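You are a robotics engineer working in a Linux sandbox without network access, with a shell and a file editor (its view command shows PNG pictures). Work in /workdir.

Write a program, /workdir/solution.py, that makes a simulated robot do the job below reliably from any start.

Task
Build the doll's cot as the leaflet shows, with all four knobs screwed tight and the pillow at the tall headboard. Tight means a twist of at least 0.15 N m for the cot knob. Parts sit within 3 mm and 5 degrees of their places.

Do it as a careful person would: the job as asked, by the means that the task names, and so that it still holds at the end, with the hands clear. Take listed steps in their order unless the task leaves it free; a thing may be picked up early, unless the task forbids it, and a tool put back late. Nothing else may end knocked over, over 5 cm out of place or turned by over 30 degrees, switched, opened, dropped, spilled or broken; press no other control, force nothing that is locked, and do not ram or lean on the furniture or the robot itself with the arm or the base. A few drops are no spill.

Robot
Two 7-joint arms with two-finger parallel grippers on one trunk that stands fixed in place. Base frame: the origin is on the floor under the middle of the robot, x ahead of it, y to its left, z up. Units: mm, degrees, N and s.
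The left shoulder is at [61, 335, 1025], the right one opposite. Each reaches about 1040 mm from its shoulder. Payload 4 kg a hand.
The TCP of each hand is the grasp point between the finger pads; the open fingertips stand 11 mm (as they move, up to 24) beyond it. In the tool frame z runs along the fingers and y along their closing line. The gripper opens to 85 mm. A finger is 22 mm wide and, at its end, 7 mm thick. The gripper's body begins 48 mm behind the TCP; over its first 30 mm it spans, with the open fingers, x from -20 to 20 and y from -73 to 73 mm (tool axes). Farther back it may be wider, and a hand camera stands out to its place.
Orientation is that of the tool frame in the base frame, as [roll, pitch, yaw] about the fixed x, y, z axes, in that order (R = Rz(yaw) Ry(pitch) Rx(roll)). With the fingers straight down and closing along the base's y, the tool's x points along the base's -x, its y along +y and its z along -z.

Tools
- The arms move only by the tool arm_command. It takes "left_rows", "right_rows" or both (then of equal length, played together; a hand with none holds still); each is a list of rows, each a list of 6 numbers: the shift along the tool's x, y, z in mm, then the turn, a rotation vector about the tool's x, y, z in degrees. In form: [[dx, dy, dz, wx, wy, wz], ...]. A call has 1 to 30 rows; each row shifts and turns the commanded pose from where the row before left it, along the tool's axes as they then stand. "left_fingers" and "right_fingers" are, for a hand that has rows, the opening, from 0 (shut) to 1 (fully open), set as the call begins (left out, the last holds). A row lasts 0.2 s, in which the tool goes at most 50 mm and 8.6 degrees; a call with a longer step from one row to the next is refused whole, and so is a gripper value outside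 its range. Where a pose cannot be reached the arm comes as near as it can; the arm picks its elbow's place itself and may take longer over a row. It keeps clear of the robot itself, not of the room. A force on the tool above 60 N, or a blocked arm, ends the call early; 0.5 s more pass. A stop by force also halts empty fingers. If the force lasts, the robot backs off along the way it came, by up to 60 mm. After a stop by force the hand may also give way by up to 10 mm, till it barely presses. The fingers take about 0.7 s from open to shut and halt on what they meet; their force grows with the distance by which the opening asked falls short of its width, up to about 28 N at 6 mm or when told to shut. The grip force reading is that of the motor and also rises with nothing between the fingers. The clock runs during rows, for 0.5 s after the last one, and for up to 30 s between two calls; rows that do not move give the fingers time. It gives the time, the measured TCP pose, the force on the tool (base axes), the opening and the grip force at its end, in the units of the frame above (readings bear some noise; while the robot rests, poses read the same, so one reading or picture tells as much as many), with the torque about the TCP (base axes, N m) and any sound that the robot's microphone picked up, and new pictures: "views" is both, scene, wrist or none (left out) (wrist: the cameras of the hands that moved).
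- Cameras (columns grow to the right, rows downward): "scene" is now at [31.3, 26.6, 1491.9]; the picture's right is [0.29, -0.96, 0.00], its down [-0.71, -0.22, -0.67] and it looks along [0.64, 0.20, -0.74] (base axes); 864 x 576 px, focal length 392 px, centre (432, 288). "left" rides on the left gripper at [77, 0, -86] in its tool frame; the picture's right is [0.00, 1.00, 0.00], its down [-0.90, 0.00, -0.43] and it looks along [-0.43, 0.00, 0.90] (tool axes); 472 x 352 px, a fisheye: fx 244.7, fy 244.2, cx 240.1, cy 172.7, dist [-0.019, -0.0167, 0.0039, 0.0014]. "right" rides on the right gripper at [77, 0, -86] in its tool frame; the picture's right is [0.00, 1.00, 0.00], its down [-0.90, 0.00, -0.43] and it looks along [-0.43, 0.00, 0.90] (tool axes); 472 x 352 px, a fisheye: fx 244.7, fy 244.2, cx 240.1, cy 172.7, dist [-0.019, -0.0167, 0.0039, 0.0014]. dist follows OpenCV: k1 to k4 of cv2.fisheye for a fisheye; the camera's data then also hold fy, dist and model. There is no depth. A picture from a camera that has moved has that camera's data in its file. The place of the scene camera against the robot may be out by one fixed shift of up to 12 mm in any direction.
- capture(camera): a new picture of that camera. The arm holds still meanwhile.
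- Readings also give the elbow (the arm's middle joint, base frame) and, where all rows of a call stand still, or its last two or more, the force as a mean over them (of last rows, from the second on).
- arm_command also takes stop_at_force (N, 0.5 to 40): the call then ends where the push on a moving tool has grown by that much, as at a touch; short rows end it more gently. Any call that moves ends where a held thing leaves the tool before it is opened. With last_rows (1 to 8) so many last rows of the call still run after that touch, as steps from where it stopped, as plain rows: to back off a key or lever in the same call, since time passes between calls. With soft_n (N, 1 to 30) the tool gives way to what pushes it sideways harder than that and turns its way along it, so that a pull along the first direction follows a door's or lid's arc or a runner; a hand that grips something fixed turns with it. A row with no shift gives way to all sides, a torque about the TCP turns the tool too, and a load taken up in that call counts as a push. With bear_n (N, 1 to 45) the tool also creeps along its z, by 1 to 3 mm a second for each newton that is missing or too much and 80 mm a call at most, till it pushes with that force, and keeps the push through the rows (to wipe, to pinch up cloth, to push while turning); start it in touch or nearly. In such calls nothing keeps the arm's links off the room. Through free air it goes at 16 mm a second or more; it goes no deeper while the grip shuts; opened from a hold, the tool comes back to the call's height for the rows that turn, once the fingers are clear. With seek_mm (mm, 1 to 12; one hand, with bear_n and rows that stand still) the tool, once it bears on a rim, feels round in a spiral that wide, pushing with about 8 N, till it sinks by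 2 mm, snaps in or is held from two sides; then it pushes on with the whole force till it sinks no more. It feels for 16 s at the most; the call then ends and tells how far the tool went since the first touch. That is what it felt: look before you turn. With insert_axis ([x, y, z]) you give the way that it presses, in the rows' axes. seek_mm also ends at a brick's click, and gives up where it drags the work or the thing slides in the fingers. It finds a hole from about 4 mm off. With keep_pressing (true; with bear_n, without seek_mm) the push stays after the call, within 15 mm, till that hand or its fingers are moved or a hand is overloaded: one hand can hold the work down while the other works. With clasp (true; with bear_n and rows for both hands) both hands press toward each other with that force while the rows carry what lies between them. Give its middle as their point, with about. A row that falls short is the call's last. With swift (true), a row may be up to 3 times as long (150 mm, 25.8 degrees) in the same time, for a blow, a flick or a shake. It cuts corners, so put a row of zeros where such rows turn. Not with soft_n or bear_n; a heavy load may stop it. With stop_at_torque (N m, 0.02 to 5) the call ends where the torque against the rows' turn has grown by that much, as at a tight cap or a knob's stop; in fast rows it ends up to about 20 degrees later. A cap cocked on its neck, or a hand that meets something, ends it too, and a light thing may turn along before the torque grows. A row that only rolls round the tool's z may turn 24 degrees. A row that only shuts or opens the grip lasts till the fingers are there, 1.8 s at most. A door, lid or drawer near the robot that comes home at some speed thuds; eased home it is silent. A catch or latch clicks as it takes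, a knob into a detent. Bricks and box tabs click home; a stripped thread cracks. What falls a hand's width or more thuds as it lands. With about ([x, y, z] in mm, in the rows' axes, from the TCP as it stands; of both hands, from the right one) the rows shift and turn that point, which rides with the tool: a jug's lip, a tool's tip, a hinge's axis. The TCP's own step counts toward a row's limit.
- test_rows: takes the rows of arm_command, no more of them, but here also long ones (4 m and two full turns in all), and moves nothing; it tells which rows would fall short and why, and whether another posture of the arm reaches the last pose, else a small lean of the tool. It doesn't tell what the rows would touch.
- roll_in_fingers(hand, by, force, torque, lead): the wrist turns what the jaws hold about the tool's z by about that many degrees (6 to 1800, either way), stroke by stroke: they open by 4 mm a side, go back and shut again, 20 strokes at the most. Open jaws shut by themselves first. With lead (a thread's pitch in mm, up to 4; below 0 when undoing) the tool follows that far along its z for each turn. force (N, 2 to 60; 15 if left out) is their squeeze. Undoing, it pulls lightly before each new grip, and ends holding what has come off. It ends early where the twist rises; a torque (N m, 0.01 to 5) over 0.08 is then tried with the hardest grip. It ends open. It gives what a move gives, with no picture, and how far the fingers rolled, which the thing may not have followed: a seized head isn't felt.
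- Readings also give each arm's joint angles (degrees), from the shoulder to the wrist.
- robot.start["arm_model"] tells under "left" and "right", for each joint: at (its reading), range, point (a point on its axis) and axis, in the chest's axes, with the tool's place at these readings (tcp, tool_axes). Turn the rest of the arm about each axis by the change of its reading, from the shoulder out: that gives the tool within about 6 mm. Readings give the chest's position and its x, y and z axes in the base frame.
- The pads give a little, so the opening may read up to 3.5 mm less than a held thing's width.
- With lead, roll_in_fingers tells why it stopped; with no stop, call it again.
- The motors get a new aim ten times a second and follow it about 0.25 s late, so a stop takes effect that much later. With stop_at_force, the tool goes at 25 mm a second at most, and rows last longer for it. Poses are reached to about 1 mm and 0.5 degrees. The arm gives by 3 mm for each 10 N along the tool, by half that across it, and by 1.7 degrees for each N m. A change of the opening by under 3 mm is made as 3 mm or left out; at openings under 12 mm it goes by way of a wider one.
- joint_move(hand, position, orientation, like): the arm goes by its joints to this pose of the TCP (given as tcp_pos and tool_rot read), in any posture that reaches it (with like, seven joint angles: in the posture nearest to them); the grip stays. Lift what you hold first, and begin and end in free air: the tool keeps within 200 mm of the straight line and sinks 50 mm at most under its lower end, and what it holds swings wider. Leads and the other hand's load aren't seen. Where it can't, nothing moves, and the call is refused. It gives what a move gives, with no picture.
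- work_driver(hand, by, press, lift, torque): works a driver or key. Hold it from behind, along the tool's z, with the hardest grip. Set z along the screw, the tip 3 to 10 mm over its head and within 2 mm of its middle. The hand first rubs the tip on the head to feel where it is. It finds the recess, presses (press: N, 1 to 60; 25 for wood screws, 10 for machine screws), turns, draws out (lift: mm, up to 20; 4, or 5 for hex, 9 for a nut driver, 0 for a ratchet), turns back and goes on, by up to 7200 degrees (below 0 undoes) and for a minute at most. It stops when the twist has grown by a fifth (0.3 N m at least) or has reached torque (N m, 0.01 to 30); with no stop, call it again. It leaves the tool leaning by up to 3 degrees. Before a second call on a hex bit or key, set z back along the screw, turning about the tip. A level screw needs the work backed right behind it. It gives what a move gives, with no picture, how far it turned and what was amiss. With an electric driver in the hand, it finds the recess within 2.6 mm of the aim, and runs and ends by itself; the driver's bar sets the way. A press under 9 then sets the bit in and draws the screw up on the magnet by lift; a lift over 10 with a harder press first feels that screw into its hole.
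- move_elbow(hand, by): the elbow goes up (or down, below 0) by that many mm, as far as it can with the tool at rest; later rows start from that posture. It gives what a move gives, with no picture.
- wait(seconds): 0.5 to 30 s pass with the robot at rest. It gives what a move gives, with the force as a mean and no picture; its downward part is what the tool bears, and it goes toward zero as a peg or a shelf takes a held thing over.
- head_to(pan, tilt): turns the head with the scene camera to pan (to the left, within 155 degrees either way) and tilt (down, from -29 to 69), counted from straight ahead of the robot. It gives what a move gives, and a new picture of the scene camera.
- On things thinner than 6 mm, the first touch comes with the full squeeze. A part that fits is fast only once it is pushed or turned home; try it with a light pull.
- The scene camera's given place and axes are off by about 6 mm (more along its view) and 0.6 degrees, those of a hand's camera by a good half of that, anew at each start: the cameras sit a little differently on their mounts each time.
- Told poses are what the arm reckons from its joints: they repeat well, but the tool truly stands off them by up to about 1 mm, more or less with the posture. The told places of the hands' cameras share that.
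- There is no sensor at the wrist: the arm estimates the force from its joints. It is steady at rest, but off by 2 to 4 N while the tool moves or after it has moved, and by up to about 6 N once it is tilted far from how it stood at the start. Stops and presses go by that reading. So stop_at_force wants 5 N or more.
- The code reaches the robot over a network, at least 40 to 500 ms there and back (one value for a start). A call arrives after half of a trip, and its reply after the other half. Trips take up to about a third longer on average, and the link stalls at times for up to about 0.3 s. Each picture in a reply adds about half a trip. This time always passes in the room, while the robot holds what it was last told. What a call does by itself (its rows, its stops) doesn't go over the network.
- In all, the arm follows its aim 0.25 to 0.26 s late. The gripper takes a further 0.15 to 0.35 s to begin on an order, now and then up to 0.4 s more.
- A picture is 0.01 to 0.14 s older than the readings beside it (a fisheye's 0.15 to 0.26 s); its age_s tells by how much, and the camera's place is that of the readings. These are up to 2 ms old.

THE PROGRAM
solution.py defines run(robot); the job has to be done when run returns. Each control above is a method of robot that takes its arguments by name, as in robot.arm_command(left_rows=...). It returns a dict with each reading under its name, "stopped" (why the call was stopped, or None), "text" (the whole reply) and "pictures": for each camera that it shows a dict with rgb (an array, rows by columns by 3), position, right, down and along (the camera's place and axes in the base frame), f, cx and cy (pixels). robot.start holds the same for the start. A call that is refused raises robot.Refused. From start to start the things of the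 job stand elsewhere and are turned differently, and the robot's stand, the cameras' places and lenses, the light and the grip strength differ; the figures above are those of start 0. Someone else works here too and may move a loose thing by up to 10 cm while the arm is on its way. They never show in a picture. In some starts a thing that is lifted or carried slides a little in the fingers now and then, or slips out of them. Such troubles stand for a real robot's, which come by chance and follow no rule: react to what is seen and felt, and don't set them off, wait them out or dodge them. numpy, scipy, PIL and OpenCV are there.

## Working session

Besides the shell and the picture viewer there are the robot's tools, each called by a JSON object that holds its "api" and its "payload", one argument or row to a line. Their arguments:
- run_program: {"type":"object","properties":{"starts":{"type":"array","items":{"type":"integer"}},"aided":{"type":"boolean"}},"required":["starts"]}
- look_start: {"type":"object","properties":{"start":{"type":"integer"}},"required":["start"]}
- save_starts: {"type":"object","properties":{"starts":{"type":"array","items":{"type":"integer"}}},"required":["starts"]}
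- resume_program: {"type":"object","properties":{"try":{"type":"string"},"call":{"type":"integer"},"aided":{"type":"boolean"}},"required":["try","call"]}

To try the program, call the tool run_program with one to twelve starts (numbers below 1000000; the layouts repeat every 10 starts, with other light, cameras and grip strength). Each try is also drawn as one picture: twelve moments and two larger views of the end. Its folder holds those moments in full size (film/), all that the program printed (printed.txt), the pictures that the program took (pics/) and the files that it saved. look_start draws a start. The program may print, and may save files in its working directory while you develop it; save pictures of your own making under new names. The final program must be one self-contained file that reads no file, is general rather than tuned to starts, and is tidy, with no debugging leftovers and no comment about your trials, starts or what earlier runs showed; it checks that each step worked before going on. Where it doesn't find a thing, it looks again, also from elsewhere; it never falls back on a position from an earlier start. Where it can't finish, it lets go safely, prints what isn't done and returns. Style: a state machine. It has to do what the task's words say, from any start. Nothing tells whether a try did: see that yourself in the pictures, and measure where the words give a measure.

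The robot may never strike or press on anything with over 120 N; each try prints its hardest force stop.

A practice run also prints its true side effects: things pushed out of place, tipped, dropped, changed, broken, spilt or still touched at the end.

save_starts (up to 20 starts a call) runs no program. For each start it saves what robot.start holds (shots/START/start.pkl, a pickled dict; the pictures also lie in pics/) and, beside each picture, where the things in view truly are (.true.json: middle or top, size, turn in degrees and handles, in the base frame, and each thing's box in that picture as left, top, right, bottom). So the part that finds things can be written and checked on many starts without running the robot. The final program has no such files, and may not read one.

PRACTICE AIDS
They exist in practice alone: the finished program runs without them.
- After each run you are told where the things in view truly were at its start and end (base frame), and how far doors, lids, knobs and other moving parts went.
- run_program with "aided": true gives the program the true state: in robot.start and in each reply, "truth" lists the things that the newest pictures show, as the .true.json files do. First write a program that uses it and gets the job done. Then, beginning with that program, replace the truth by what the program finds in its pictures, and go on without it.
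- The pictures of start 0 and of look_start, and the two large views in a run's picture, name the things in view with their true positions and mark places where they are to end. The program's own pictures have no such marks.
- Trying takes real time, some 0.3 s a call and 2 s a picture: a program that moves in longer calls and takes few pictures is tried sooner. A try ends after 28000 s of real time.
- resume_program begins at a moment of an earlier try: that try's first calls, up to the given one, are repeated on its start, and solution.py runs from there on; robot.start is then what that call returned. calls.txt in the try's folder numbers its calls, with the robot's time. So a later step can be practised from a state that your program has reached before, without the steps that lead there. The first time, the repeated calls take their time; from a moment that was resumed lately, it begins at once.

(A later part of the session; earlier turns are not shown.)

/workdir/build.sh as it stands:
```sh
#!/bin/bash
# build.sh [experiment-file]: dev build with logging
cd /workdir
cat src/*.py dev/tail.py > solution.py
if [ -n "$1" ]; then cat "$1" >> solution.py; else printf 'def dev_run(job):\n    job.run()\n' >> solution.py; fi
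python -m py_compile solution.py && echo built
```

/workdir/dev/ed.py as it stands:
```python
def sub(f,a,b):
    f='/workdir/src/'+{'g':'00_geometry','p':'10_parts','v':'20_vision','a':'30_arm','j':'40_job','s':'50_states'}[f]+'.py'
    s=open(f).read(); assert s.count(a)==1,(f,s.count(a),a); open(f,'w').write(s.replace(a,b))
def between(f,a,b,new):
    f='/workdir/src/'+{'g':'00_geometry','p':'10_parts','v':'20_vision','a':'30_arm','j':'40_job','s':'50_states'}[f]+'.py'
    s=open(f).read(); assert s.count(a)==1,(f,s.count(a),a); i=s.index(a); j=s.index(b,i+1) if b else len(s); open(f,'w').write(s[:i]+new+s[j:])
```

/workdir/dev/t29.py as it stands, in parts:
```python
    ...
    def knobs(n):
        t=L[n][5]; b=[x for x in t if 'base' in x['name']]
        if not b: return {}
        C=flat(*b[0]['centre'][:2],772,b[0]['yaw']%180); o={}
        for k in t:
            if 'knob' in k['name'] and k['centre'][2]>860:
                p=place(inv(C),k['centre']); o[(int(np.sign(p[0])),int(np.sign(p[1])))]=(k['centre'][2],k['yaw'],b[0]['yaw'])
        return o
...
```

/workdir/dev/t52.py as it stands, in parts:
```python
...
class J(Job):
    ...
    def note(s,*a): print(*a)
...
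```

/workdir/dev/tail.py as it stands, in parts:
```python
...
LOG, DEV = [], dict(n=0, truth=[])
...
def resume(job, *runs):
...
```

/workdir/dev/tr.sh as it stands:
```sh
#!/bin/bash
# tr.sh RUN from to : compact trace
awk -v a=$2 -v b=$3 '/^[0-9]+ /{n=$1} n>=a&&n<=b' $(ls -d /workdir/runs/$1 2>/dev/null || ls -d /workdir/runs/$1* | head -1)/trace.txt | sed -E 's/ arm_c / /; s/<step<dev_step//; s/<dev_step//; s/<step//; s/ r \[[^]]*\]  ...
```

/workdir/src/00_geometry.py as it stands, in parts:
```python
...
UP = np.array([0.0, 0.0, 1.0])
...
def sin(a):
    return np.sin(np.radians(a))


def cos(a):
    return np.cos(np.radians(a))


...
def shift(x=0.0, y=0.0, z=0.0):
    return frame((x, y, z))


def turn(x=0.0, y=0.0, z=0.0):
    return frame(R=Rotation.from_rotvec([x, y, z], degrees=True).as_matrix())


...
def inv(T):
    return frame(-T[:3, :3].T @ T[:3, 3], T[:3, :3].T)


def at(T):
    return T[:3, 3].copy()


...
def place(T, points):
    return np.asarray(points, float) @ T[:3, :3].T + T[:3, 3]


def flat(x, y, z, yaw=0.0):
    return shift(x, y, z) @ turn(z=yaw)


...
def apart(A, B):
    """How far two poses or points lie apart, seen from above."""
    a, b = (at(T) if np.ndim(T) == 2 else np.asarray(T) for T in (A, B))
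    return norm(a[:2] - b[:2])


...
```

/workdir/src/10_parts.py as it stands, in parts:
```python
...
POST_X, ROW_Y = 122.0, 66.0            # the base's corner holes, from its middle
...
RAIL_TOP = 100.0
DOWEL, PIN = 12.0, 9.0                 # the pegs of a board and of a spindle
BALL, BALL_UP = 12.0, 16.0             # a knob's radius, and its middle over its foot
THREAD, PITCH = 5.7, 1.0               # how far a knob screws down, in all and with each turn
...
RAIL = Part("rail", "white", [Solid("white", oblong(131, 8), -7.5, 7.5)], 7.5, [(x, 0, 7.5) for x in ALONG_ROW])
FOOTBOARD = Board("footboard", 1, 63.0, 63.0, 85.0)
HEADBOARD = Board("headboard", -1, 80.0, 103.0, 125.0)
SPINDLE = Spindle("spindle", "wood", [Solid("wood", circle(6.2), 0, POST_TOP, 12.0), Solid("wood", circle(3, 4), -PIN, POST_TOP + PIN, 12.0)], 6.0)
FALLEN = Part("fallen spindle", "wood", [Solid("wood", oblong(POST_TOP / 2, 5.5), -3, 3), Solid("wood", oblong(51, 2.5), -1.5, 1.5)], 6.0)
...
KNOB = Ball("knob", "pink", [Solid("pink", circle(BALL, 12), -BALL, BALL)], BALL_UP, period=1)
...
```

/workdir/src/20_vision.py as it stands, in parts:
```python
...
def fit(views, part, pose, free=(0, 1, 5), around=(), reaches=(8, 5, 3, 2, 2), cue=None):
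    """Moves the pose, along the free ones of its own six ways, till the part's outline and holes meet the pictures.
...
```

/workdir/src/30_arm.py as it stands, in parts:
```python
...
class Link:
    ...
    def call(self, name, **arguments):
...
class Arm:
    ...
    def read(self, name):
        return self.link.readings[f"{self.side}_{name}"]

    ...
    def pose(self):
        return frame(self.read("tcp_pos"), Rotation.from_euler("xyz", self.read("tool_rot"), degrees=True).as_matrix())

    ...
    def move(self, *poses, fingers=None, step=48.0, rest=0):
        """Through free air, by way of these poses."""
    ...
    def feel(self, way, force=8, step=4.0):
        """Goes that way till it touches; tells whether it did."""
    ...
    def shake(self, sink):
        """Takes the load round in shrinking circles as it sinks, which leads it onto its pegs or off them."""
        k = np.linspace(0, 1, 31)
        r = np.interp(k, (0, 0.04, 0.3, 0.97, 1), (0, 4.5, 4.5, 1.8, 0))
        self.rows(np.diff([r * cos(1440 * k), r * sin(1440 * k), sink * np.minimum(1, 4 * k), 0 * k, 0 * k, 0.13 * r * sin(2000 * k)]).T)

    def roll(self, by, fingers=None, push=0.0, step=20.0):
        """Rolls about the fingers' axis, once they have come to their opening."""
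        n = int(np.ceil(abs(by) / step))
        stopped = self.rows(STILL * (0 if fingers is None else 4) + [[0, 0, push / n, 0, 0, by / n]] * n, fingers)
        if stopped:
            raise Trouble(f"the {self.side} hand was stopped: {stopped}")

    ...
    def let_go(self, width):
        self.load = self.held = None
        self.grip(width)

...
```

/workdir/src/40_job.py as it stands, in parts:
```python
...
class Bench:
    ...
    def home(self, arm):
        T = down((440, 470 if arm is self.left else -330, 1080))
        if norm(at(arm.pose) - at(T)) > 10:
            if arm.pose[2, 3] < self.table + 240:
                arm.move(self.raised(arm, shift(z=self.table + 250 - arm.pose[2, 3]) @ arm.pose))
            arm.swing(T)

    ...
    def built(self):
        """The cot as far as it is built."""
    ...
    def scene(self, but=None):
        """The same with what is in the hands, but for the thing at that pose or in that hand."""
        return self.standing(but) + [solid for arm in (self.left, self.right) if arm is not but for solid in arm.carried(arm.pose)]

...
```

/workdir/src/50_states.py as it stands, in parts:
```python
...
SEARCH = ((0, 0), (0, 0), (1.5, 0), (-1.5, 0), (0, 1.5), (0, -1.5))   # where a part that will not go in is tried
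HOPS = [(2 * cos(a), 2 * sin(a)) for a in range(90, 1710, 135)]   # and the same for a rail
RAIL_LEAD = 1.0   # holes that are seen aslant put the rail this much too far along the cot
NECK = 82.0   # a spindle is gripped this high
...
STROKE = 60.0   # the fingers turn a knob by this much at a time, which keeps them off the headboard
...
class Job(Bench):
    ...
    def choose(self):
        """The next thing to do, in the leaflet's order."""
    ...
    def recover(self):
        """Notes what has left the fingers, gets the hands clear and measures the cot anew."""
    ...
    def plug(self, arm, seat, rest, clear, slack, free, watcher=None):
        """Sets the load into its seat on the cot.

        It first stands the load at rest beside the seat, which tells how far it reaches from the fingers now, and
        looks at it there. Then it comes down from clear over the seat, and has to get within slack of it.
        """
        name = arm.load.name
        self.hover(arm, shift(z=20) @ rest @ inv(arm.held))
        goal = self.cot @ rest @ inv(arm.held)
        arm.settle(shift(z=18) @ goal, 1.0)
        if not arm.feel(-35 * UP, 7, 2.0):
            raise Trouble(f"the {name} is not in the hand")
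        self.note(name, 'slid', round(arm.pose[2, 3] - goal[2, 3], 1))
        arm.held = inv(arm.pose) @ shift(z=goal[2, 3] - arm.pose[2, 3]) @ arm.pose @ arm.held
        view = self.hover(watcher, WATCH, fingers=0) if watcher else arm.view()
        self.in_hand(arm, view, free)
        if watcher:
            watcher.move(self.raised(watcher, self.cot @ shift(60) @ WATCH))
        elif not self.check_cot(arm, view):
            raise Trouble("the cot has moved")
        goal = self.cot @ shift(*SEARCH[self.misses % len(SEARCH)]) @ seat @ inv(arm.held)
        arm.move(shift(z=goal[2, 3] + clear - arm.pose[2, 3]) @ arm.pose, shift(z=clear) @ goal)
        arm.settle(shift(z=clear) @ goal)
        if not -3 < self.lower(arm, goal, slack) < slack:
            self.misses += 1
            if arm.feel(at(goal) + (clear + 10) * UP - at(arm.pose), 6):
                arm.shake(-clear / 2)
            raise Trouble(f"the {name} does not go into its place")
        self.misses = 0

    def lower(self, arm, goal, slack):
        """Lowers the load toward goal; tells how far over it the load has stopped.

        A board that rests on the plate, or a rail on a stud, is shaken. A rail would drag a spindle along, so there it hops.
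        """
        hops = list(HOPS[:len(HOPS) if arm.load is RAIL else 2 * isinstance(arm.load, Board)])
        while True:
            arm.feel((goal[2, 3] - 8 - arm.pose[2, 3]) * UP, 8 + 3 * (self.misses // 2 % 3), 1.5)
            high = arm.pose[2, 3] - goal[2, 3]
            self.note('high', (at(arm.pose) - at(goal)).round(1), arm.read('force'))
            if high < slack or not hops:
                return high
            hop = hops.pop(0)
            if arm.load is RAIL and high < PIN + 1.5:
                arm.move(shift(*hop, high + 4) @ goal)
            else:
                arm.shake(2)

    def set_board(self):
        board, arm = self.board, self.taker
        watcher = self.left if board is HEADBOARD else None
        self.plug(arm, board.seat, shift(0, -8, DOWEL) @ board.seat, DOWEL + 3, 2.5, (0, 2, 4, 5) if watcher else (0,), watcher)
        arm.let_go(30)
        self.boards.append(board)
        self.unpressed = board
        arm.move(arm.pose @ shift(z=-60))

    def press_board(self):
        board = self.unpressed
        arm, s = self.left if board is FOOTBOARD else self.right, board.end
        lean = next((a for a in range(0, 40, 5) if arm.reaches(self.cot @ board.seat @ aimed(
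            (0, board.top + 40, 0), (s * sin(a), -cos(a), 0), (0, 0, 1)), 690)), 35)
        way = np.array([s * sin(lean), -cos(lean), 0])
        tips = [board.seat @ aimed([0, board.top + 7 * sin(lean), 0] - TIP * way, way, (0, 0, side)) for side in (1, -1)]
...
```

View /workdir/runs/048_start22/film.png

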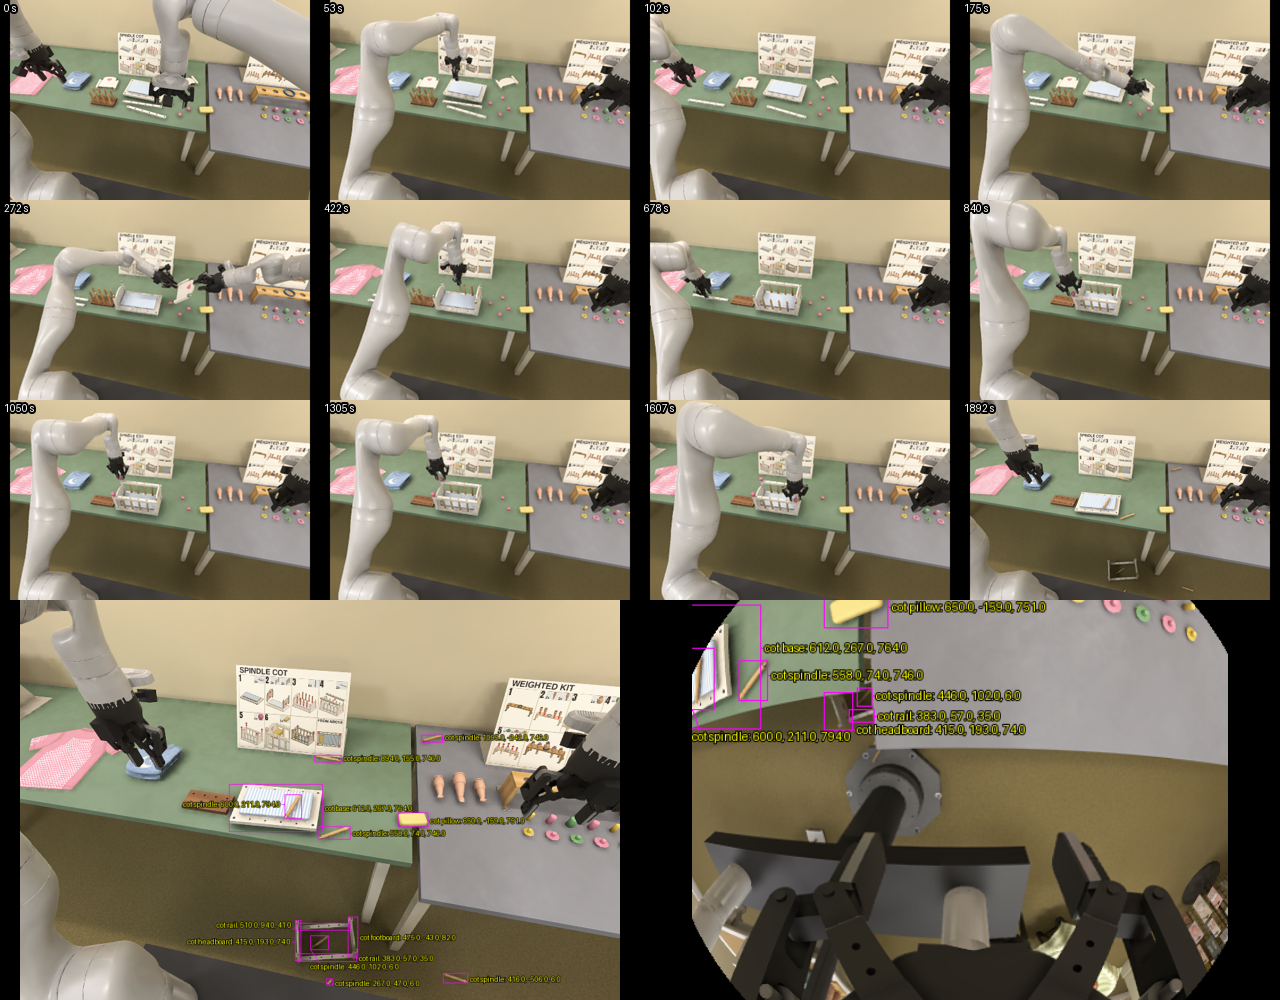

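```bash
cd /workdir && cat > dev/t55.py <<'EOF'
import glob,re,sys
for d in sorted(sum([glob.glob(f'/workdir/runs/{r}_*') for r in sys.argv[1:]],[])):
    out=[];cur=None
    for line in open(d+'/trace.txt'):
        if '## == ' in line: st=line.split()[-1]
        if '## knob slid' in line: cur=[line.split()[-1]]; out.append(cur)
        elif cur is not None and '## knob in hand' in line: cur.append('h'+re.findall(r'[-\d.]+',line)[0])
        elif cur is not None and '## high' in line and st=='set_knob': cur.append(' '.join(line.split('high')[1].split(']')[0].replace('[','').split()))
        elif cur is not None and 'TROUBLE' in line and st=='set_knob': cur.append('MISS')
        elif cur is not None and '## knob high' in line: cur.append('end'+line.split()[-1])
    print(d[-11:],' | '.join(' '.join(c) for c in out))
EOF
python dev/t55.py 036 040 048
```

```text
036_start40 
036_start41 -0.1 h0. 0.2 0.1 0.1 end-1.2 | 0.1 h0.69 0.8 -0.1 0.9 end-1.2 | 0.1 h0. -0.2 -0.1 0.3 end-1.2 | 0.1 h0.71 0.3 -0.2 0.3 end-1.2
036_start42 -0.1 h0. 0.3 0.1 0.3 end-0.5 | -0.3 h1.3 0.8 0.5 0.5 end-0.7 | -0.1 h0. -0.1 -0.3 0.3 end-0.7 | -0.1 h1.08 0.6 -0.3 0.3 end-0.8
036_start43 0.2 h0. 0.4 -0.5 0.1 end-0.5 | -0.0 h0.3 0.4 -0.2 0.3 end-0.6 | -0.0 h0. 0.3 -0.2 0.3 end-0.6 | 0.0 h0. 0. -0.1 0.6 end-0.9
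036_start44 0.1 h0. -0.1 -0.2 0. end-0.6 | -0.2 h0.71 0.7 0.1 0.1 end-0.6 | -0.1 h0. 0.2 0.3 0.3 end-0.7 | -0.1 h0.1 0.3 -0.2 0.4 end-0.4
036_start45 
036_start46 
036_start47 
036_start48 
036_start49 
036_start55 0.0 h0. 0.2 0.3 0.2 end-0.6 | 0.2 h0.33 0.6 0. 0.3 end-0.7 | -0.1 h0. 0.1 -0.3 0.1 end-0.7 | 0.0 h0.25 -0.1 -0.4 0.3 end-0.5
036_start58 -0.1 h0. -0.2 -0. 0.2 end-0.7 | 0.1 h0.16 -0.1 0.3 0.3 end-0.5 | -0.1 h0.47 0. -0.3 0.3 end-0.6 | -0.1 h0.49 -0.2 -0.2 0.3 end-0.6
040_start40 -0.1 h0. 0.8 0.2 0.3 end-0.9 | 0.0 h0.28 0.6 -0.1 0.4 end-0.8 | 0.3 h-0.42 0.3 0.2 0. end-0.7 | -0.3 h1.18 0.4 -0.4 0.2 end-0.9
040_start45 0.2 h0. 0.2 0.2 0.1 end-0.9 | -0.9 h0.12 0.6 -0.2 0.1 end-0.8 | -0.0 h0. -0.1 -0.2 0.4 end-0.8 | -0.0 h0.51 0.8 -0.3 1.8 MISS | -0.0 h0.15 0.9 -0.4 0.3 end-0.8
040_start46 0.0 h0. -0.5 0.2 0.4 end-0.5 | 0.1 h-0.17 0.3 0.2 1.8 MISS | 0.2 h-0.17 0.2 0.1 -0.1 end-0.3 | 0.1 h-0.25 -0.3 -0.4 0.2 end-0.3 | 0.1 h0.42 -0. -0.3 0.2 end-0.4
040_start47 -0.1 h0. 0.5 -0.3 0.4 end-0.7 | -0.0 h0.81 0.7 -0. 0.1 end-0.8 | -0.2 h0. -0.6 -0.2 0.1 end-0.9 | 0.1 h0.38 0.2 -0.3 0.3 end-1.0
040_start48 -0.1 h0. -0.7 -0.2 0.3 end-0.5 | -0.1 h0.37 0.5 0.1 0.3 end-0.5 | -0.1 h0.1 -0.1 -0. 0.3 end-0.4 | 0.1 h-0.38 -0. -0.5 0.3 end-0.5
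040_start49 0.3 h0. 0.9 0. 0.1 end-1.6 | -0.4 h0.65 0.1 0.2 1.7 MISS | 0.3 h0.08 0.9 0. -0.1 end-1.8 | 0.1 h0. 0. -0.7 0.1 end-1.4 | -0.2 h1.16 MISS MISS MISS MISS MISS MISS | -0.4 h-0.36 MISS | -0.0 h-0.08 MISS
040_start50 0.4 h0. -0.3 -0.1 0.1 end-0.2 | 0.2 h0.04 0.4 -0.1 0.2 end-0.6 | 0.0 h0.01 -0.4 0.2 0.2 end-0.3 | -0.2 h0.06 0.7 0. 1.7 MISS | -0.2 h0.2 0.6 -0.4 0.6 end-0.4
040_start51 -0.1 h0. 0.3 0.3 0.2 end-1.1 | 0.0 h0.79 0.3 -0. 0.4 end-1.0 | -0.1 h0. -0.3 -0. 0.2 end-1.0 | -0.4 h0.79 0.4 -0.3 0.5 end-1.1
040_start52 0.1 h0. 0.1 0.1 0.2 end-1.0 | 0.2 h0.97 0.4 0.1 0.4 end-1.2 | -0.2 h0. -0.1 -0.2 -0.2 end-1.2 | 0.0 h0.54 0.1 -0.9 0.3 end-1.0
040_start53 -0.0 h0. 0.3 0.4 0.2 end-0.7 | -0.1 h1.03 1.2 -0.8 0.3 end-0.6 | -0.3 h0.24 0.3 -0.5 0.7 end-0.8 | 0.1 h0.66 MISS | -0.2 h0.26 0.5 -0.5 0.3 end-0.6
040_start54 -0.2 h0. 0.8 -0.3 0.4 end-0.8 | -0.2 h0.2 0. 0. -0.1 end-0.7 | -0.1 h0. -0.2 -0.3 0.4 end-0.8 MISS | -0.1 h0.14 MISS | -0.0 h-0.09 MISS | -0.0 h0.01 MISS | -0.0 h0.01 0.9 -0.6 0. end-0.7
040_start56 0.1 h0. 0. 0.4 0. end-0.6 | -0.0 h-0.06 -0.1 -0.1 1.6 MISS | -0.1 h0.18 0.1 0.1 -0. end-0.5 | 0.0 h0.08 0.2 -0.1 0.3 end-0.7 | -0.2 h0.48 0.5 -0.1 0.4 end-0.6
/048_start1 -0.2 h0. -0.4 0.1 0.1 end-1.1 | -0.0 h0.49 0.3 0.4 0.2 end-1.2 | -0.6 h-0.3 -0.6 -0.2 0.8 end-1.0 | 0.1 h0.71 0.3 -0.3 0.2 end-1.2
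048_start22 -0.1 h0. 0. 0.4 0.2 end-0.9 | 0.1 h0.56 0.3 0. 0.2 end-0.9 | 0.0 h0. -0.1 -0.6 0.1 end-0.9 | -0.1 h0.85 -0.5 0.3 1.9 MISS MISS MISS MISS MISS MISS MISS MISS
/048_start3 -1.2 h0. -0. -0.2 1.4 MISS | -0.0 h0. 0.7 0.4 -0.2 end-0.5 | -0.0 h0.39 0.1 -0. 0.2 end-0.5 | 0.0 h-0.17 -0.5 -0.5 0.1 end-0.4 | 0.0 h-0.03 0.1 -0.2 0.2 end-0.5
048_start48 0.1 h0. -0.1 0.7 0.1 end-0.7 | -0.0 h0.46 0.6 -0.2 0.2 end-0.7 | -0.3 h0. 0.2 -0.3 0.2 end-0.4 | 0.1 h0.02 0.5 0.6 1.6 MISS | -0.3 h0.29 0.4 -0.4 0.6 end-0.7
048_start49 0.2 h0. 0.6 0. 0.2 end-1.4 | 0.2 h0.45 1. 0.1 0.5 end-1.7 | -0.0 h0. -0.1 -0.1 0.3 end-1.4 | 0.1 h0.92 0.6 -0.5 0.3 end-1.5
048_start51 -0.4 h0. 0.4 0.5 0.2 end-1.1 | 0.3 h0.15 0.8 -0.3 0.2 end-0.9 | -0.3 h0.61 -0.1 0.4 0.2 end-1.2 | 0.1 h0.36 0.3 -0.4 0.3 end-0.8
048_start52 0.2 h0. -0. -0. 0.2 end-1.0 | 0.2 h0.46 0.5 0.3 0. end-1.0 | 0.1 h0. -0.6 0.1 0.3 end-0.8 | -0.2 h0.67 0.3 -0.7 0.4 end-1.3
048_start54 -0.1 h0. 0.5 0.4 0.4 end-0.7 | -0.7 h-0.12 0.5 -0.1 1.3 MISS | -0.0 h-0.14 0.9 -0.6 1.5 MISS | 0.1 h-0.08 0.8 0.1 1.6 MISS | 0.2 h-0.21 -0.1 0.1 0.4 end-0.9 | -0.1 h0. 0. -0.3 0.2 end-0.9 | -0.1 h-0.01 0.2 -0.5 0.2 end-0.8
048_start57 -0.3 h0. -0.2 -0. 0.3 end-0.5 | 0.2 h-0.04 0.2 0.2 0.1 end-0.4 | 0.2 h0.39 0.2 0.3 0.2 end-0.4 | 0.1 h-0.07 0.8 -0.5 0.1 end-0.5
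048_start60 0.1 h0. 0.8 -0.1 0. end-0.3 | -0.0 h0.27 0.2 -0.1 0.3 end-0.5 | 0.0 h0.36 0.1 -0.2 0. end-0.4 | -0.6 h-0.31 0.5 0.2 -0. end-0.5
048_start65 0.0 h0. -0.4 -0.2 0.3 end-0.7 | -0.0 h0.63 0.7 -0.2 0.3 end-0.7 | -0.2 h0.6 -0.3 -0.1 0.1 end-0.5 | -0.0 h0.44 0.5 -0.3 -0.1 end-0.6
048_start66 -0.4 h0. 0. 0.3 0.3 end-0.9 | 0.1 h0.03 0.7 0.1 0.3 end-1.2 | -0.2 h0.43 -0.5 -0.2 0.3 end-1.0 | -0.2 h0.46 0.1 -0.4 0.3 end-1.0
```

```bash
cd /workdir/dev && cat > /tmp/ed1.py <<'EOF'
exec(open('ed.py').read())
sub('s','''HOPS = [(2 * cos(a), 2 * sin(a)) for a in range(90, 1710, 135)]   # and the same for a rail
''','''HOPS = [np.array([cos(a), sin(a)]) for a in range(90, 1710, 135)]   # which ways a part is tried without lifting it off
TRIES = {FOOTBOARD: 2, HEADBOARD: 2, SPINDLE: 0, RAIL: 12, KNOB: 8}   # and how often
''')
sub('s','''        if not -3 < self.lower(arm, goal, slack) < slack:
''','''        if not (-3 < self.lower(arm, goal, slack) < slack or arm.load is KNOB and self.caught(arm)):
''')
between('s','    def lower(self, arm, goal, slack):','    def set_board','''    def lower(self, arm, goal, slack):
        """Lowers the load toward goal; tells how far over it the load has stopped.

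        A board that rests on the plate, or a rail on a stud, is shaken. A rail would drag a spindle along, and a knob
        would tilt in the fingers, so these hop.
        """
        hops = HOPS[:TRIES[arm.load]]
        while True:
            arm.feel((goal[2, 3] - 8 - arm.pose[2, 3]) * UP, 8 + 3 * (self.misses // 2 % 3), 1.5)
            high = arm.pose[2, 3] - goal[2, 3]
            self.note('high', (at(arm.pose) - at(goal)).round(1), arm.read('force'))
            if high < slack or not hops:
                return high
            hop = hops.pop(0)
            if arm.load is KNOB:
                arm.move(shift(*1.2 * hop, high + 1) @ goal)
            elif arm.load is RAIL and high < PIN + 1.5:
                arm.move(shift(*2 * hop, high + 4) @ goal)
            else:
                arm.shake(2)

    def caught(self, arm):
        """Whether the knob has taken its thread after all: then it draws the cot along as it goes aside."""
        start = arm.pose
        stud = place(inv(self.cot), at(start))
        arm.move(shift(*-8 * np.sign(stud[0]) * self.cot[:3, 0]) @ start, step=3)
        view, around = arm.view(), self.scene(but=self.cot)
        guesses = self.cot, shift(*at(arm.pose) - at(start)) @ self.cot
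        self.cot = max((fit([view], self.built(), T, around=around) for T in guesses), key=lambda f: f[1])[0]
        self.note('caught', apart(place(self.cot, stud), arm.pose))
        return apart(place(self.cot, stud), arm.pose) < 4

''')
EOF
python /tmp/ed1.py && cd .. && cat > dev/e14.py <<'EOF'
def shown(job):
    job.link.call('capture',camera='scene')
    print('   TRUE',' '.join(f"{t['name'][4:8]}({t['centre'][0]:.0f},{t['centre'][1]:.0f},{t['centre'][2]:.0f})@{t.get('yaw')}/{t.get('tilt')}" for t in DEV['truth'] if t['name'][4:8] in ('base','head','foot','knob')))
def dev_run(job):
    global SEARCH
    resume(job,'040_start40','040_start47','040_start53')
    job.loose.setdefault(FALLEN, []); DEV['loud']=1
    arm=job.left
    for k,misses in enumerate([[(4,0),(1.7,0)],[(0,1.8)],[(-1.3,-1.3)],[(1.5,-1)]]):
        while not (arm.load and job.parking is None):
            getattr(job,job.choose())()
        for miss in misses+[(0,0)]*2:
            SEARCH=(miss,); job.misses=0
            x, y = next((x, y) for x in (POST_X, -POST_X) for y in (ROW_Y, -ROW_Y) if (x, y) not in job.knobs)
            arm.held = shift(*at(arm.held)) @ turn(x=180)
            seat = flat(x, y, RAIL_TOP + BALL_UP + THREAD, -90)
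            print('MISS',miss)
            try:
                job.plug(arm, seat, shift(-28 * np.sign(x), 0, -THREAD) @ seat, 6, 1.2, (0,)); break
            except Trouble as t: print(t); job.recover()
        if k in (1,3): print(job.caught(arm))
        arm.roll(STROKE / 2, push=1.0); arm.let_go(35); job.knobs.append((x,y)); arm.move(shift(z=50)@arm.pose); job.home(arm); shown(job)
EOF
./build.sh dev/e14.py
```

```text
built
```

{"api": "resume_program", "payload": {
  "try": "040_start40",
  "call": 390,
  "aided": true
}}

```text
start 40: the program ran to its end; ended at 924 s after 149 calls; force stops 0; side effects: none; picture: runs/049_start40/film.png
truly, at the start (base frame, mm): cot base middle [803.0, 255.0, 764.0], turned -98.0 degrees; cot headboard middle [749.0, 549.0, 748.0], turned -168.0 degrees; cot footboard middle [829.0, -23.0, 748.0], turned -147.0 degrees; cot spindle middle [580.0, 565.0, 798.0], turned -90.0 degrees; cot spindle middle [580.0, 525.0, 798.0], turned -90.0 degrees; cot spindle middle [580.0, 485.0, 798.0], turned -90.0 degrees; cot spindle middle [580.0, 445.0, 798.0], turned -90.0 degrees; cot spindle middle [620.0, 565.0, 798.0], turned -90.0 degrees; cot spindle middle [620.0, 525.0, 798.0], turned -90.0 degrees; cot spindle middle [620.0, 485.0, 798.0], turned -90.0 degrees; cot spindle middle [620.0, 445.0, 798.0], turned -90.0 degrees; cot rail middle [555.0, 241.0, 747.0], turned -78.0 degrees; cot rail middle [632.0, 232.0, 747.0], turned 95.0 degrees; cot pillow middle [641.0, -93.0, 751.0], turned -64.0 degrees; cot knob middle [538.0, 73.0, 754.0], turned 165.0 degrees; cot knob middle [556.0, -6.0, 754.0], turned -109.0 degrees
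truly, at the end (base frame, mm): cot base middle [620.0, 266.0, 764.0], turned -89.0 degrees; cot headboard middle [622.0, 144.0, 828.0], turned -89.0 degrees; cot footboard middle [618.0, 388.0, 820.0], turned 91.0 degrees; cot spindle middle [553.0, 337.0, 814.0], turned -90.0 degrees; cot spindle middle [554.0, 241.0, 814.0], turned -87.0 degrees; cot spindle middle [685.0, 339.0, 814.0], turned -89.0 degrees; cot spindle middle [686.0, 243.0, 814.0], turned -100.0 degrees; cot spindle middle [554.0, 289.0, 814.0], turned -88.0 degrees; cot spindle middle [555.0, 193.0, 814.0], turned -89.0 degrees; cot spindle middle [685.0, 291.0, 814.0], turned -93.0 degrees; cot spindle middle [687.0, 195.0, 814.0], turned -118.0 degrees; cot rail middle [685.0, 267.0, 865.0], turned 91.0 degrees; cot rail middle [553.0, 265.0, 865.0], turned -89.0 degrees; cot pillow middle [641.0, -93.0, 751.0], turned -64.0 degrees; cot knob middle [552.0, 387.0, 891.0], turned -164.0 degrees; cot knob middle [684.0, 389.0, 891.0], turned -107.0 degrees
restored state of call 390
040_start40 390 fetch_knob 0.22
MISS (4, 0)
[410 738.9] high [0.4 0.2 1.8] [0.5, 2.1, 0.9]
[412 741.6] high [0.1 1.3 1.9] [0.9, 1.8, 0.2]
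[414 744.1] high [-1.  -1.1  2. ] [1.5, 0.8, 0.3]
[416 746.7] high [0.4 0.2 1.9] [0.7, 1.3, 0.0]
[418 749.3] high [-0.5  1.   2. ] [0.5, 0.8, 0.4]
[420 751.9] high [ 0.2 -1.   1.9] [-1.2, 2.0, 0.6]
[422 754.5] high [1.4 0.9 1.8] [-1.3, 2.1, -0.2]
[424 757.1] high [-1.4 -0.   1.9] [0.2, 3.6, -0.2]
[426 760.0] high [ 0.9 -0.9  1.6] [-1.5, 2.9, 0.1]
[428 762.1] caught 8.54444502558034
the knob does not go into its place
MISS (1.7, 0)
[441 782.4] high [ 0.3 -0.6  0.1] [-0.4, 3.9, 0.9]
   TRUE base(620,266,764)@-89.0/0 head(622,144,829)@-89.0/0 foot(618,388,820)@91.0/0 knob(552,388,892)@-164.0/0 knob(556,-6,754)@-109.0/0
MISS (0, 1.8)
[468 823.5] high [0.9 0.1 0. ] [-0.1, 4.3, 0.4]
[470 825.7] caught 2.9983351461677885
True
   TRUE base(620,266,764)@-89.0/0 head(622,144,829)@-89.0/0 foot(618,387,820)@91.0/0 knob(552,386,892)@-164.0/0 knob(684,388,892)@-107.0/0
MISS (-1.3, -1.3)
[499 867.5] high [0.3 0.  0.4] [0.4, 3.5, 2.0]
   TRUE base(620,266,764)@-89.0/0 head(622,144,829)@-89.0/0 foot(618,388,820)@91.0/0 knob(552,387,892)@-164.0/0 knob(684,389,892)@-107.0/0
MISS (1.5, -1)
[527 907.2] high [-0.5 -0.3  1.9] [0.7, 2.6, 2.7]
[529 910.3] high [0.2 1.7 1.9] [0.0, 2.3, 0.3]
[531 913.2] high [-0.5 -0.4  0.5] [-0.1, 1.4, 0.8]
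[533 915.4] caught 0.7201723387845244
True
   TRUE base(620,266,764)@-89.0/0 head(622,144,828)@-89.0/0 foot(618,388,820)@91.0/0 knob(552,387,891)@-164.0/0 knob(684,389,891)@-107.0/0
END ['pillow (1)']
```

```bash
cd /workdir && dev/tr.sh 049_start40 426 428 200 | cut -c1-200; dev/tr.sh 049_start40 468 473 200 | cut -c1-200;  dev/tr.sh 049_start40 531 535 200 | cut -c1-200
```

```text
426 760.0 l slide<feel<lower<plug {'stop_at_force': 8} p [553.0, 389.3, 908.0] F [-1.5, 2.9, 0.1] op 24.1 27.2 j [-9, 33, -2, 88, 1, 59, 6] stopped in row 6 (left hand): the force on the tool changed 
  ## high [ 0.9 -0.9  1.6] [-1.5, 2.9, 0.1]
427 761.2 l move<caught<plug  p [552.7, 381.4, 908.2] F [-1.2, 4.5, 0.1] op 24.1 28.1 j [-8, 32, -2, 89, 1, 59, 4]  
428 762.1 l view<caught<plug {'views': 'wrist'} p [552.7, 381.5, 908.3] F [-1.3, 4.4, 0.1] op 24.1 28.1 j [-8, 32, -2, 89, 1, 59, 5]  
     truth base(620,266,764)@-89.0/0 head(622,141,829)@-89.0/3 foot(618,385,820)@91.0/3 spin(553,335,815)@-90.0/3 spin(555,239,815)@-86.0/3 spin(685,337,815)@-89.0/3 spin(687,241,815)@-89.0/3 spin(554
     fit cot s=0.81 at [619.87 266.14 772.22] yaw 90.99 d [0.88 0.05 0.   0.   0.   0.12]
     fit cot s=0.80 at [620.09 265.8  772.52] yaw 91.20 d [ 8.34 -0.59  0.    0.    0.    0.33]
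  ## caught 8.54444502558034
468 823.5 l slide<feel<lower<plug {'stop_at_force': 8} p [683.7, 389.1, 906.4] F [-0.1, 4.3, 0.4] op 24.5 27.9 j [-8, 50, -6, 55, 4, 75, 3] stopped in row 10 (left hand): the force on the tool changed
  ## high [0.9 0.1 0. ] [-0.1, 4.3, 0.4]
469 824.8 l move<caught  p [683.2, 383.0, 907.1] F [2.0, 5.0, 0.9] op 24.5 28.0 j [-7, 50, -5, 55, 5, 75, 2]  
470 825.7 l view<caught {'views': 'wrist'} p [683.2, 382.8, 907.1] F [2.0, 4.8, 1.0] op 24.5 27.9 j [-7, 50, -5, 55, 5, 75, 2]  
     truth base(620,266,764)@-89.0/0 head(622,141,829)@-89.0/3 foot(617,385,820)@91.0/3 spin(553,335,814)@-90.0/2 spin(554,239,814)@-86.0/2 spin(685,337,815)@-89.0/2 spin(687,241,815)@-89.0/2 spin(554
     fit cot s=0.82 at [620.22 262.47 772.22] yaw 90.78 d [-3.65  0.25  0.    0.    0.   -0.04]
     fit cot s=0.84 at [620.37 262.79 772.92] yaw 90.81 d [ 2.96 -0.5   0.    0.    0.   -0.01]
  ## caught 2.9983351461677885
471 827.1 l roll  p [683.7, 380.7, 906.4] F [2.2, 1.9, 1.6] op 24.1 27.8 j [-16, 53, -28, 54, 22, 78, 22]  
472 828.3 l grip<let_go {'fingers': 0.4117647058823529} p [682.6, 380.9, 905.2] F [-0.3, 2.3, -0.4] op 35.7 0.3 j [-16, 53, -28, 55, 22, 77, 22]  
473 829.4 l move  p [682.3, 381.1, 955.9] F [-0.8, 2.0, -0.3] op 35.7 0.0 j [-15, 51, -28, 49, 21, 84, 24]  
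531 913.2 l slide<feel<lower<plug {'stop_at_force': 8} p [688.2, 146.3, 906.8] F [-0.1, 1.4, 0.8] op 24.8 28.2 j [15, 55, -3, 44, 3, 81, -18] stopped in row 7 (left hand): the force on the tool change
  ## high [-0.5 -0.4  0.5] [-0.1, 1.4, 0.8]
532 914.5 l move<caught  p [687.6, 153.2, 906.7] F [0.4, -0.8, 1.9] op 24.5 27.5 j [14, 54, -4, 45, 3, 80, -18]  
533 915.4 l view<caught {'views': 'wrist'} p [687.6, 153.6, 906.7] F [0.3, -0.7, 1.8] op 24.5 27.5 j [14, 54, -4, 45, 3, 80, -18]  
     truth base(620,266,764)@-89.0/0 head(621,148,829)@-89.0/4 foot(618,392,820)@91.0/4 spin(553,340,815)@-90.0/4 spin(554,244,815)@-87.0/4 spin(685,342,815)@-89.0/4 spin(686,246,815)@-100.0/4 spin(55
     fit cot s=0.79 at [619.97 270.64 772.92] yaw 91.20 d [4.57 0.26 0.   0.   0.   0.26]
     fit cot s=0.84 at [619.8  272.64 772.82] yaw 90.97 d [-0.74 -0.08  0.    0.    0.    0.03]
  ## caught 0.7201723387845244
534 916.7 l roll  p [687.8, 154.1, 906.2] F [0.0, 3.1, 0.2] op 24.5 27.5 j [7, 57, -26, 45, 22, 82, 4]  
535 918.1 l grip<let_go {'fingers': 0.4117647058823529} p [687.7, 154.3, 905.0] F [0.2, 3.0, -1.8] op 34.6 0.7 j [7, 57, -26, 45, 22, 82, 4]  
```

```bash
cd /workdir/dev && cat > /tmp/ed1.py <<'EOF'
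exec(open('ed.py').read())
between('s','HOPS = [np.array','RAIL_LEAD =','''HOPS = {RAIL: [2.0] * 12, KNOB: [1.3] * 5 + [2.8] * 8 + [0.0]}   # how far aside it is tried without lifting it off
''')
sub('s','''        if not (-3 < self.lower(arm, goal, slack) < slack or arm.load is KNOB and self.caught(arm)):
''','''        if not -3 < self.lower(arm, goal, slack) < slack:
''')
between('s','    def lower(self, arm, goal, slack):','    def set_board','''    def lower(self, arm, goal, slack):
        """Lowers the load toward goal; tells how far over it the load has stopped.

        A board that rests on the plate, or a rail on a stud, is shaken. A rail would drag a spindle along, so there it hops.
        So does a knob, which must not be lifted off while it may still catch its thread.
        """
        hops = [r * np.array([-sin(135 * i), cos(135 * i)]) for i, r in enumerate(HOPS.get(arm.load, [0, 0] * (arm.load is not SPINDLE)))]
        while True:
            arm.feel((goal[2, 3] - 8 - arm.pose[2, 3]) * UP, 8 + 3 * (self.misses // 2 % 3), 1.5)
            high = arm.pose[2, 3] - goal[2, 3]
            self.note('high', (at(arm.pose) - at(goal)).round(1), arm.read('force'))
            if high < slack or not hops:
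                return high
            hop = hops.pop(0)
            if arm.load is KNOB or arm.load is RAIL and high < PIN + 1.5:
                arm.move(shift(*hop, high + (2 if arm.load is KNOB else 4)) @ goal)
            else:
                arm.shake(2)

''')
sub('s','''HOPS = {RAIL: [2.0] * 12, KNOB: [1.3] * 5 + [2.8] * 8 + [0.0]}   # how far aside it is tried without lifting it off
''','''HOPS = {FOOTBOARD: [0.0] * 2, HEADBOARD: [0.0] * 2, SPINDLE: [], RAIL: [2.0] * 12,   # and how far aside, without lifting it off
        KNOB: [1.3] * 5 + [2.8] * 8 + [0.0]}
''')
sub('s','enumerate(HOPS.get(arm.load, [0, 0] * (arm.load is not SPINDLE)))','enumerate(HOPS[arm.load])')
EOF
python /tmp/ed1.py && cd .. && sed -i 's/\[\[(4,0),(1.7,0)\],\[(0,1.8)\],\[(-1.3,-1.3)\],\[(1.5,-1)\]\]/[[(3,0)],[(0,2.6)],[(-2,-2)],[(2,-1.2)]]/; /job.caught/d' dev/e14.py && ./build.sh dev/e14.py
```

```text
built
```

{"api": "resume_program", "payload": {
  "try": "040_start40",
  "call": 390,
  "aided": true
}}

```text
start 40: the program ran to its end; ended at 898 s after 130 calls; force stops 0; side effects: none; picture: runs/050_start40/film.png
truly, at the start (base frame, mm): cot base middle [803.0, 255.0, 764.0], turned -98.0 degrees; cot headboard middle [749.0, 549.0, 748.0], turned -168.0 degrees; cot footboard middle [829.0, -23.0, 748.0], turned -147.0 degrees; cot spindle middle [580.0, 565.0, 798.0], turned -90.0 degrees; cot spindle middle [580.0, 525.0, 798.0], turned -90.0 degrees; cot spindle middle [580.0, 485.0, 798.0], turned -90.0 degrees; cot spindle middle [580.0, 445.0, 798.0], turned -90.0 degrees; cot spindle middle [620.0, 565.0, 798.0], turned -90.0 degrees; cot spindle middle [620.0, 525.0, 798.0], turned -90.0 degrees; cot spindle middle [620.0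, 485.0, 798.0], turned -90.0 degrees; cot spindle middle [620.0, 445.0, 798.0], turned -90.0 degrees; cot rail middle [555.0, 241.0, 747.0], turned -78.0 degrees; cot rail middle [632.0, 232.0, 747.0], turned 95.0 degrees; cot pillow middle [641.0, -93.0, 751.0], turned -64.0 degrees; cot knob middle [538.0, 73.0, 754.0], turned 165.0 degrees; cot knob middle [556.0, -6.0, 754.0], turned -109.0 degrees
truly, at the end (base frame, mm): cot base middle [620.0, 266.0, 764.0], turned -89.0 degrees; cot headboard middle [623.0, 145.0, 829.0], turned -89.0 degrees; cot footboard middle [617.0, 388.0, 820.0], turned 91.0 degrees; cot spindle middle [552.0, 337.0, 814.0], turned -89.0 degrees; cot spindle middle [554.0, 241.0, 814.0], turned -90.0 degrees; cot spindle middle [684.0, 340.0, 814.0], turned -90.0 degrees; cot spindle middle [687.0, 244.0, 814.0], turned -89.0 degrees; cot spindle middle [553.0, 289.0, 814.0], turned -90.0 degrees; cot spindle middle [555.0, 193.0, 814.0], turned -91.0 degrees; cot spindle middle [685.0, 292.0, 814.0], turned -90.0 degrees; cot spindle middle [688.0, 196.0, 814.0], turned -88.0 degrees; cot rail middle [686.0, 268.0, 865.0], turned 91.0 degrees; cot rail middle [554.0, 265.0, 865.0], turned -89.0 degrees; cot pillow middle [641.0, -93.0, 751.0], turned -64.0 degrees; cot knob middle [551.0, 387.0, 891.0], turned -163.0 degrees; cot knob middle [683.0, 389.0, 892.0], turned -109.0 degrees
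restored state of call 390
040_start40 390 fetch_knob 0.22
MISS (3, 0)
[412 741.0] high [-0.6 -0.3  2.2] [-0.5, 2.3, 2.1]
[414 743.8] high [0.8 1.8 1.9] [0.8, 1.6, -0.1]
[416 746.5] high [-1.5 -0.8  2. ] [-0.9, 3.0, -0.9]
[418 749.2] high [ 1.5 -0.3  1.9] [-1.1, 2.9, 0.3]
[420 751.8] high [-0.7  1.4  1.9] [-1.9, 3.0, 1.7]
[422 754.8] high [ 0.5 -2.   0.1] [-2.8, 1.6, 0.3]
   TRUE base(620,266,764)@-89.0/0 head(622,144,829)@-89.0/0 foot(618,388,820)@91.0/0 knob(552,388,892)@-164.0/0 knob(556,-6,754)@-109.0/0
MISS (0, 2.6)
[454 801.0] high [0.4 0.3 1.8] [-2.3, 2.1, -0.3]
[456 804.1] high [1.4 1.3 0.4] [0.9, 1.6, -0.1]
   TRUE base(619,266,764)@-89.0/0 head(622,144,828)@-89.0/0 foot(617,388,820)@91.0/0 knob(551,387,891)@-163.0/0 knob(683,389,891)@-109.0/0
MISS (-2, -2)
[485 845.8] high [ 0.1 -0.5  1.7] [-1.8, 3.5, 0.7]
[487 848.7] high [-0.4  1.6  0.4] [-1.1, 3.2, -0.9]
   TRUE base(620,266,764)@-89.0/0 head(623,144,828)@-89.0/0 foot(617,388,820)@91.0/0 knob(551,387,891)@-163.0/0 knob(683,390,891)@-108.0/0
MISS (2, -1.2)
[514 890.5] high [-0.3 -1.1  0.3] [0.0, 2.7, -0.6]
   TRUE base(620,266,764)@-89.0/0 head(623,145,829)@-89.0/0 foot(617,388,820)@91.0/0 knob(551,387,891)@-163.0/0 knob(683,389,892)@-109.0/0
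END ['pillow (1)']
```

```bash
cd /workdir/dev && cat > /tmp/ed1.py <<'EOF'
exec(open('ed.py').read())
sub('s','''        arm.roll(STROKE / 2, push=1.0)
        arm.let_go(35)
        self.stud = x, y
''','''        self.stud, arm.load = (x, y), None
        arm.roll(STROKE / 2, push=1.0)
        arm.let_go(35)
''')
EOF
python /tmp/ed1.py; cd ..; for d in runs/048_*; do echo -n "$d: "; grep -o "'heard': '[^']*'" $d/trace.txt | sort | uniq -c | tr '\n' ' '; echo; done
for d in runs/048_*; do echo -n "${d:9}: "; grep -E "## (roll|hard)" $d/trace.txt | sed -E 's/  ## roll ([0-9]+) .* ([-0-9.]+)$/r\1:\2/; s/  ## hard/h/' | tr '\n' ' '; echo; done
for d in runs/048_*; do echo -n "${d:9}: "; grep -E "## pillow at" $d/trace.txt | tail -1; done
```

```text
runs/048_start1: 
runs/048_start22:       2 'heard': 'thud, thud'       1 'heard': 'thud, thud, thud'       1 'heard': 'thud, thud, thud, thud' 
runs/048_start3: 
runs/048_start48: 
runs/048_start49: 
runs/048_start51: 
runs/048_start52: 
runs/048_start54: 
runs/048_start57: 
runs/048_start60: 
runs/048_start65: 
runs/048_start66: 
start1: r7:47.0 h 0.25 22.9 r8:2.0 r7:43.0 h 0.17 22.9 r8:2.0 r8:2.0 h 0.09 23.0 r9:2.0 r7:32.0 h 0.13 22.6 r8:1.0 
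start22: r7:43.0 h 0.33 30.5 r8:2.0 r7:31.0 h 0.35 31.0 r8:2.0 r7:31.0 h 0.35 30.5 r8:2.0 
start3: r8:11.0 h 0.11 24.8 r9:2.0 r7:48.0 h 0.01 24.8 r8:16.0 r7:31.0 h -0.06 24.9 r8:2.0 r7:47.0 h 0.13 25.1 r8:2.0 
start48: r7:32.0 h 0.26 43.7 r8:2.0 r7:32.0 h 0.31 43.5 r8:2.0 r7:37.0 h 0.32 44.2 r8:2.0 r7:47.0 h 0.29 43.7 r8:2.0 
start49: r7:31.0 h 0.21 26.6 r8:2.0 r7:21.0 h 0.27 27.2 r8:2.0 r7:32.0 h 0.34 26.7 r8:2.0 r7:37.0 h 0.26 26.8 r8:2.0 
start51: r7:31.0 h 0.18 33.3 r8:2.0 r7:31.0 h 0.24 33.1 r8:2.0 r7:48.0 h 0.25 33.1 r8:2.0 r7:21.0 h 0.25 32.3 r8:2.0 
start52: r7:32.0 h 0.36 37.4 r8:2.0 r7:31.0 h 0.45 37.7 r8:2.0 r7:31.0 h 0.31 37.3 r8:1.0 r7:38.0 h 0.45 38.2 r8:2.0 
start54: r7:32.0 h 0.37 39.7 r8:2.0 r8:2.0 h 0.23 39.6 r9:2.0 r7:47.0 h 0.36 39.4 r8:0.0 r7:46.0 h 0.32 39.8 r8:1.0 
start57: r7:47.0 h 0.22 27.7 r8:1.0 r7:41.0 h 0.13 27.5 r8:2.0 r7:52.0 h 0.38 27.7 r8:2.0 r7:47.0 h 0.1 27.9 r8:1.0 
start60: r8:22.0 h -0.08 25.4 r9:2.0 r7:47.0 h -0.08 25.6 r8:2.0 r7:37.0 h 0.0 25.7 r8:21.0 r7:47.0 h -0.17 26.3 r8:2.0 
start65: r7:47.0 h 0.51 34.5 r8:1.0 r7:31.0 h 0.62 35.1 r8:2.0 r7:31.0 h 0.3 35.1 r8:2.0 r7:31.0 h 0.43 34.2 r8:2.0 
start66: r7:31.0 h 0.41 38.7 r8:2.0 r7:47.0 h 0.59 38.6 r8:2.0 r7:48.0 h 0.52 38.4 r8:2.0 r7:31.0 h 0.21 38.5 r8:0.0 
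start1:   ## pillow at -82.6 -0.3 -0.1 1.0 59.3
start22: start3:   ## pillow at -83.6 -0.7 0.3 1.0 59.3
start48:   ## pillow at -83.4 0.2 0.1 1.0 59.4
start49:   ## pillow at -83.1 -0.2 0.1 1.0 58.3
start51:   ## pillow at -83.8 -0.1 0.4 1.0 59.0
start52:   ## pillow at -82.1 0.7 -1.2 1.0 58.6
start54:   ## pillow at -83.7 0.1 0.1 1.0 59.3
start57:   ## pillow at -82.8 0.2 0.1 1.0 58.6
start60:   ## pillow at -82.4 0.1 -0.1 1.0 59.2
start65:   ## pillow at -81.9 0.3 -1.5 1.0 58.7
start66:   ## pillow at -83.0 -0.3 -0.0 1.0 58.8
```

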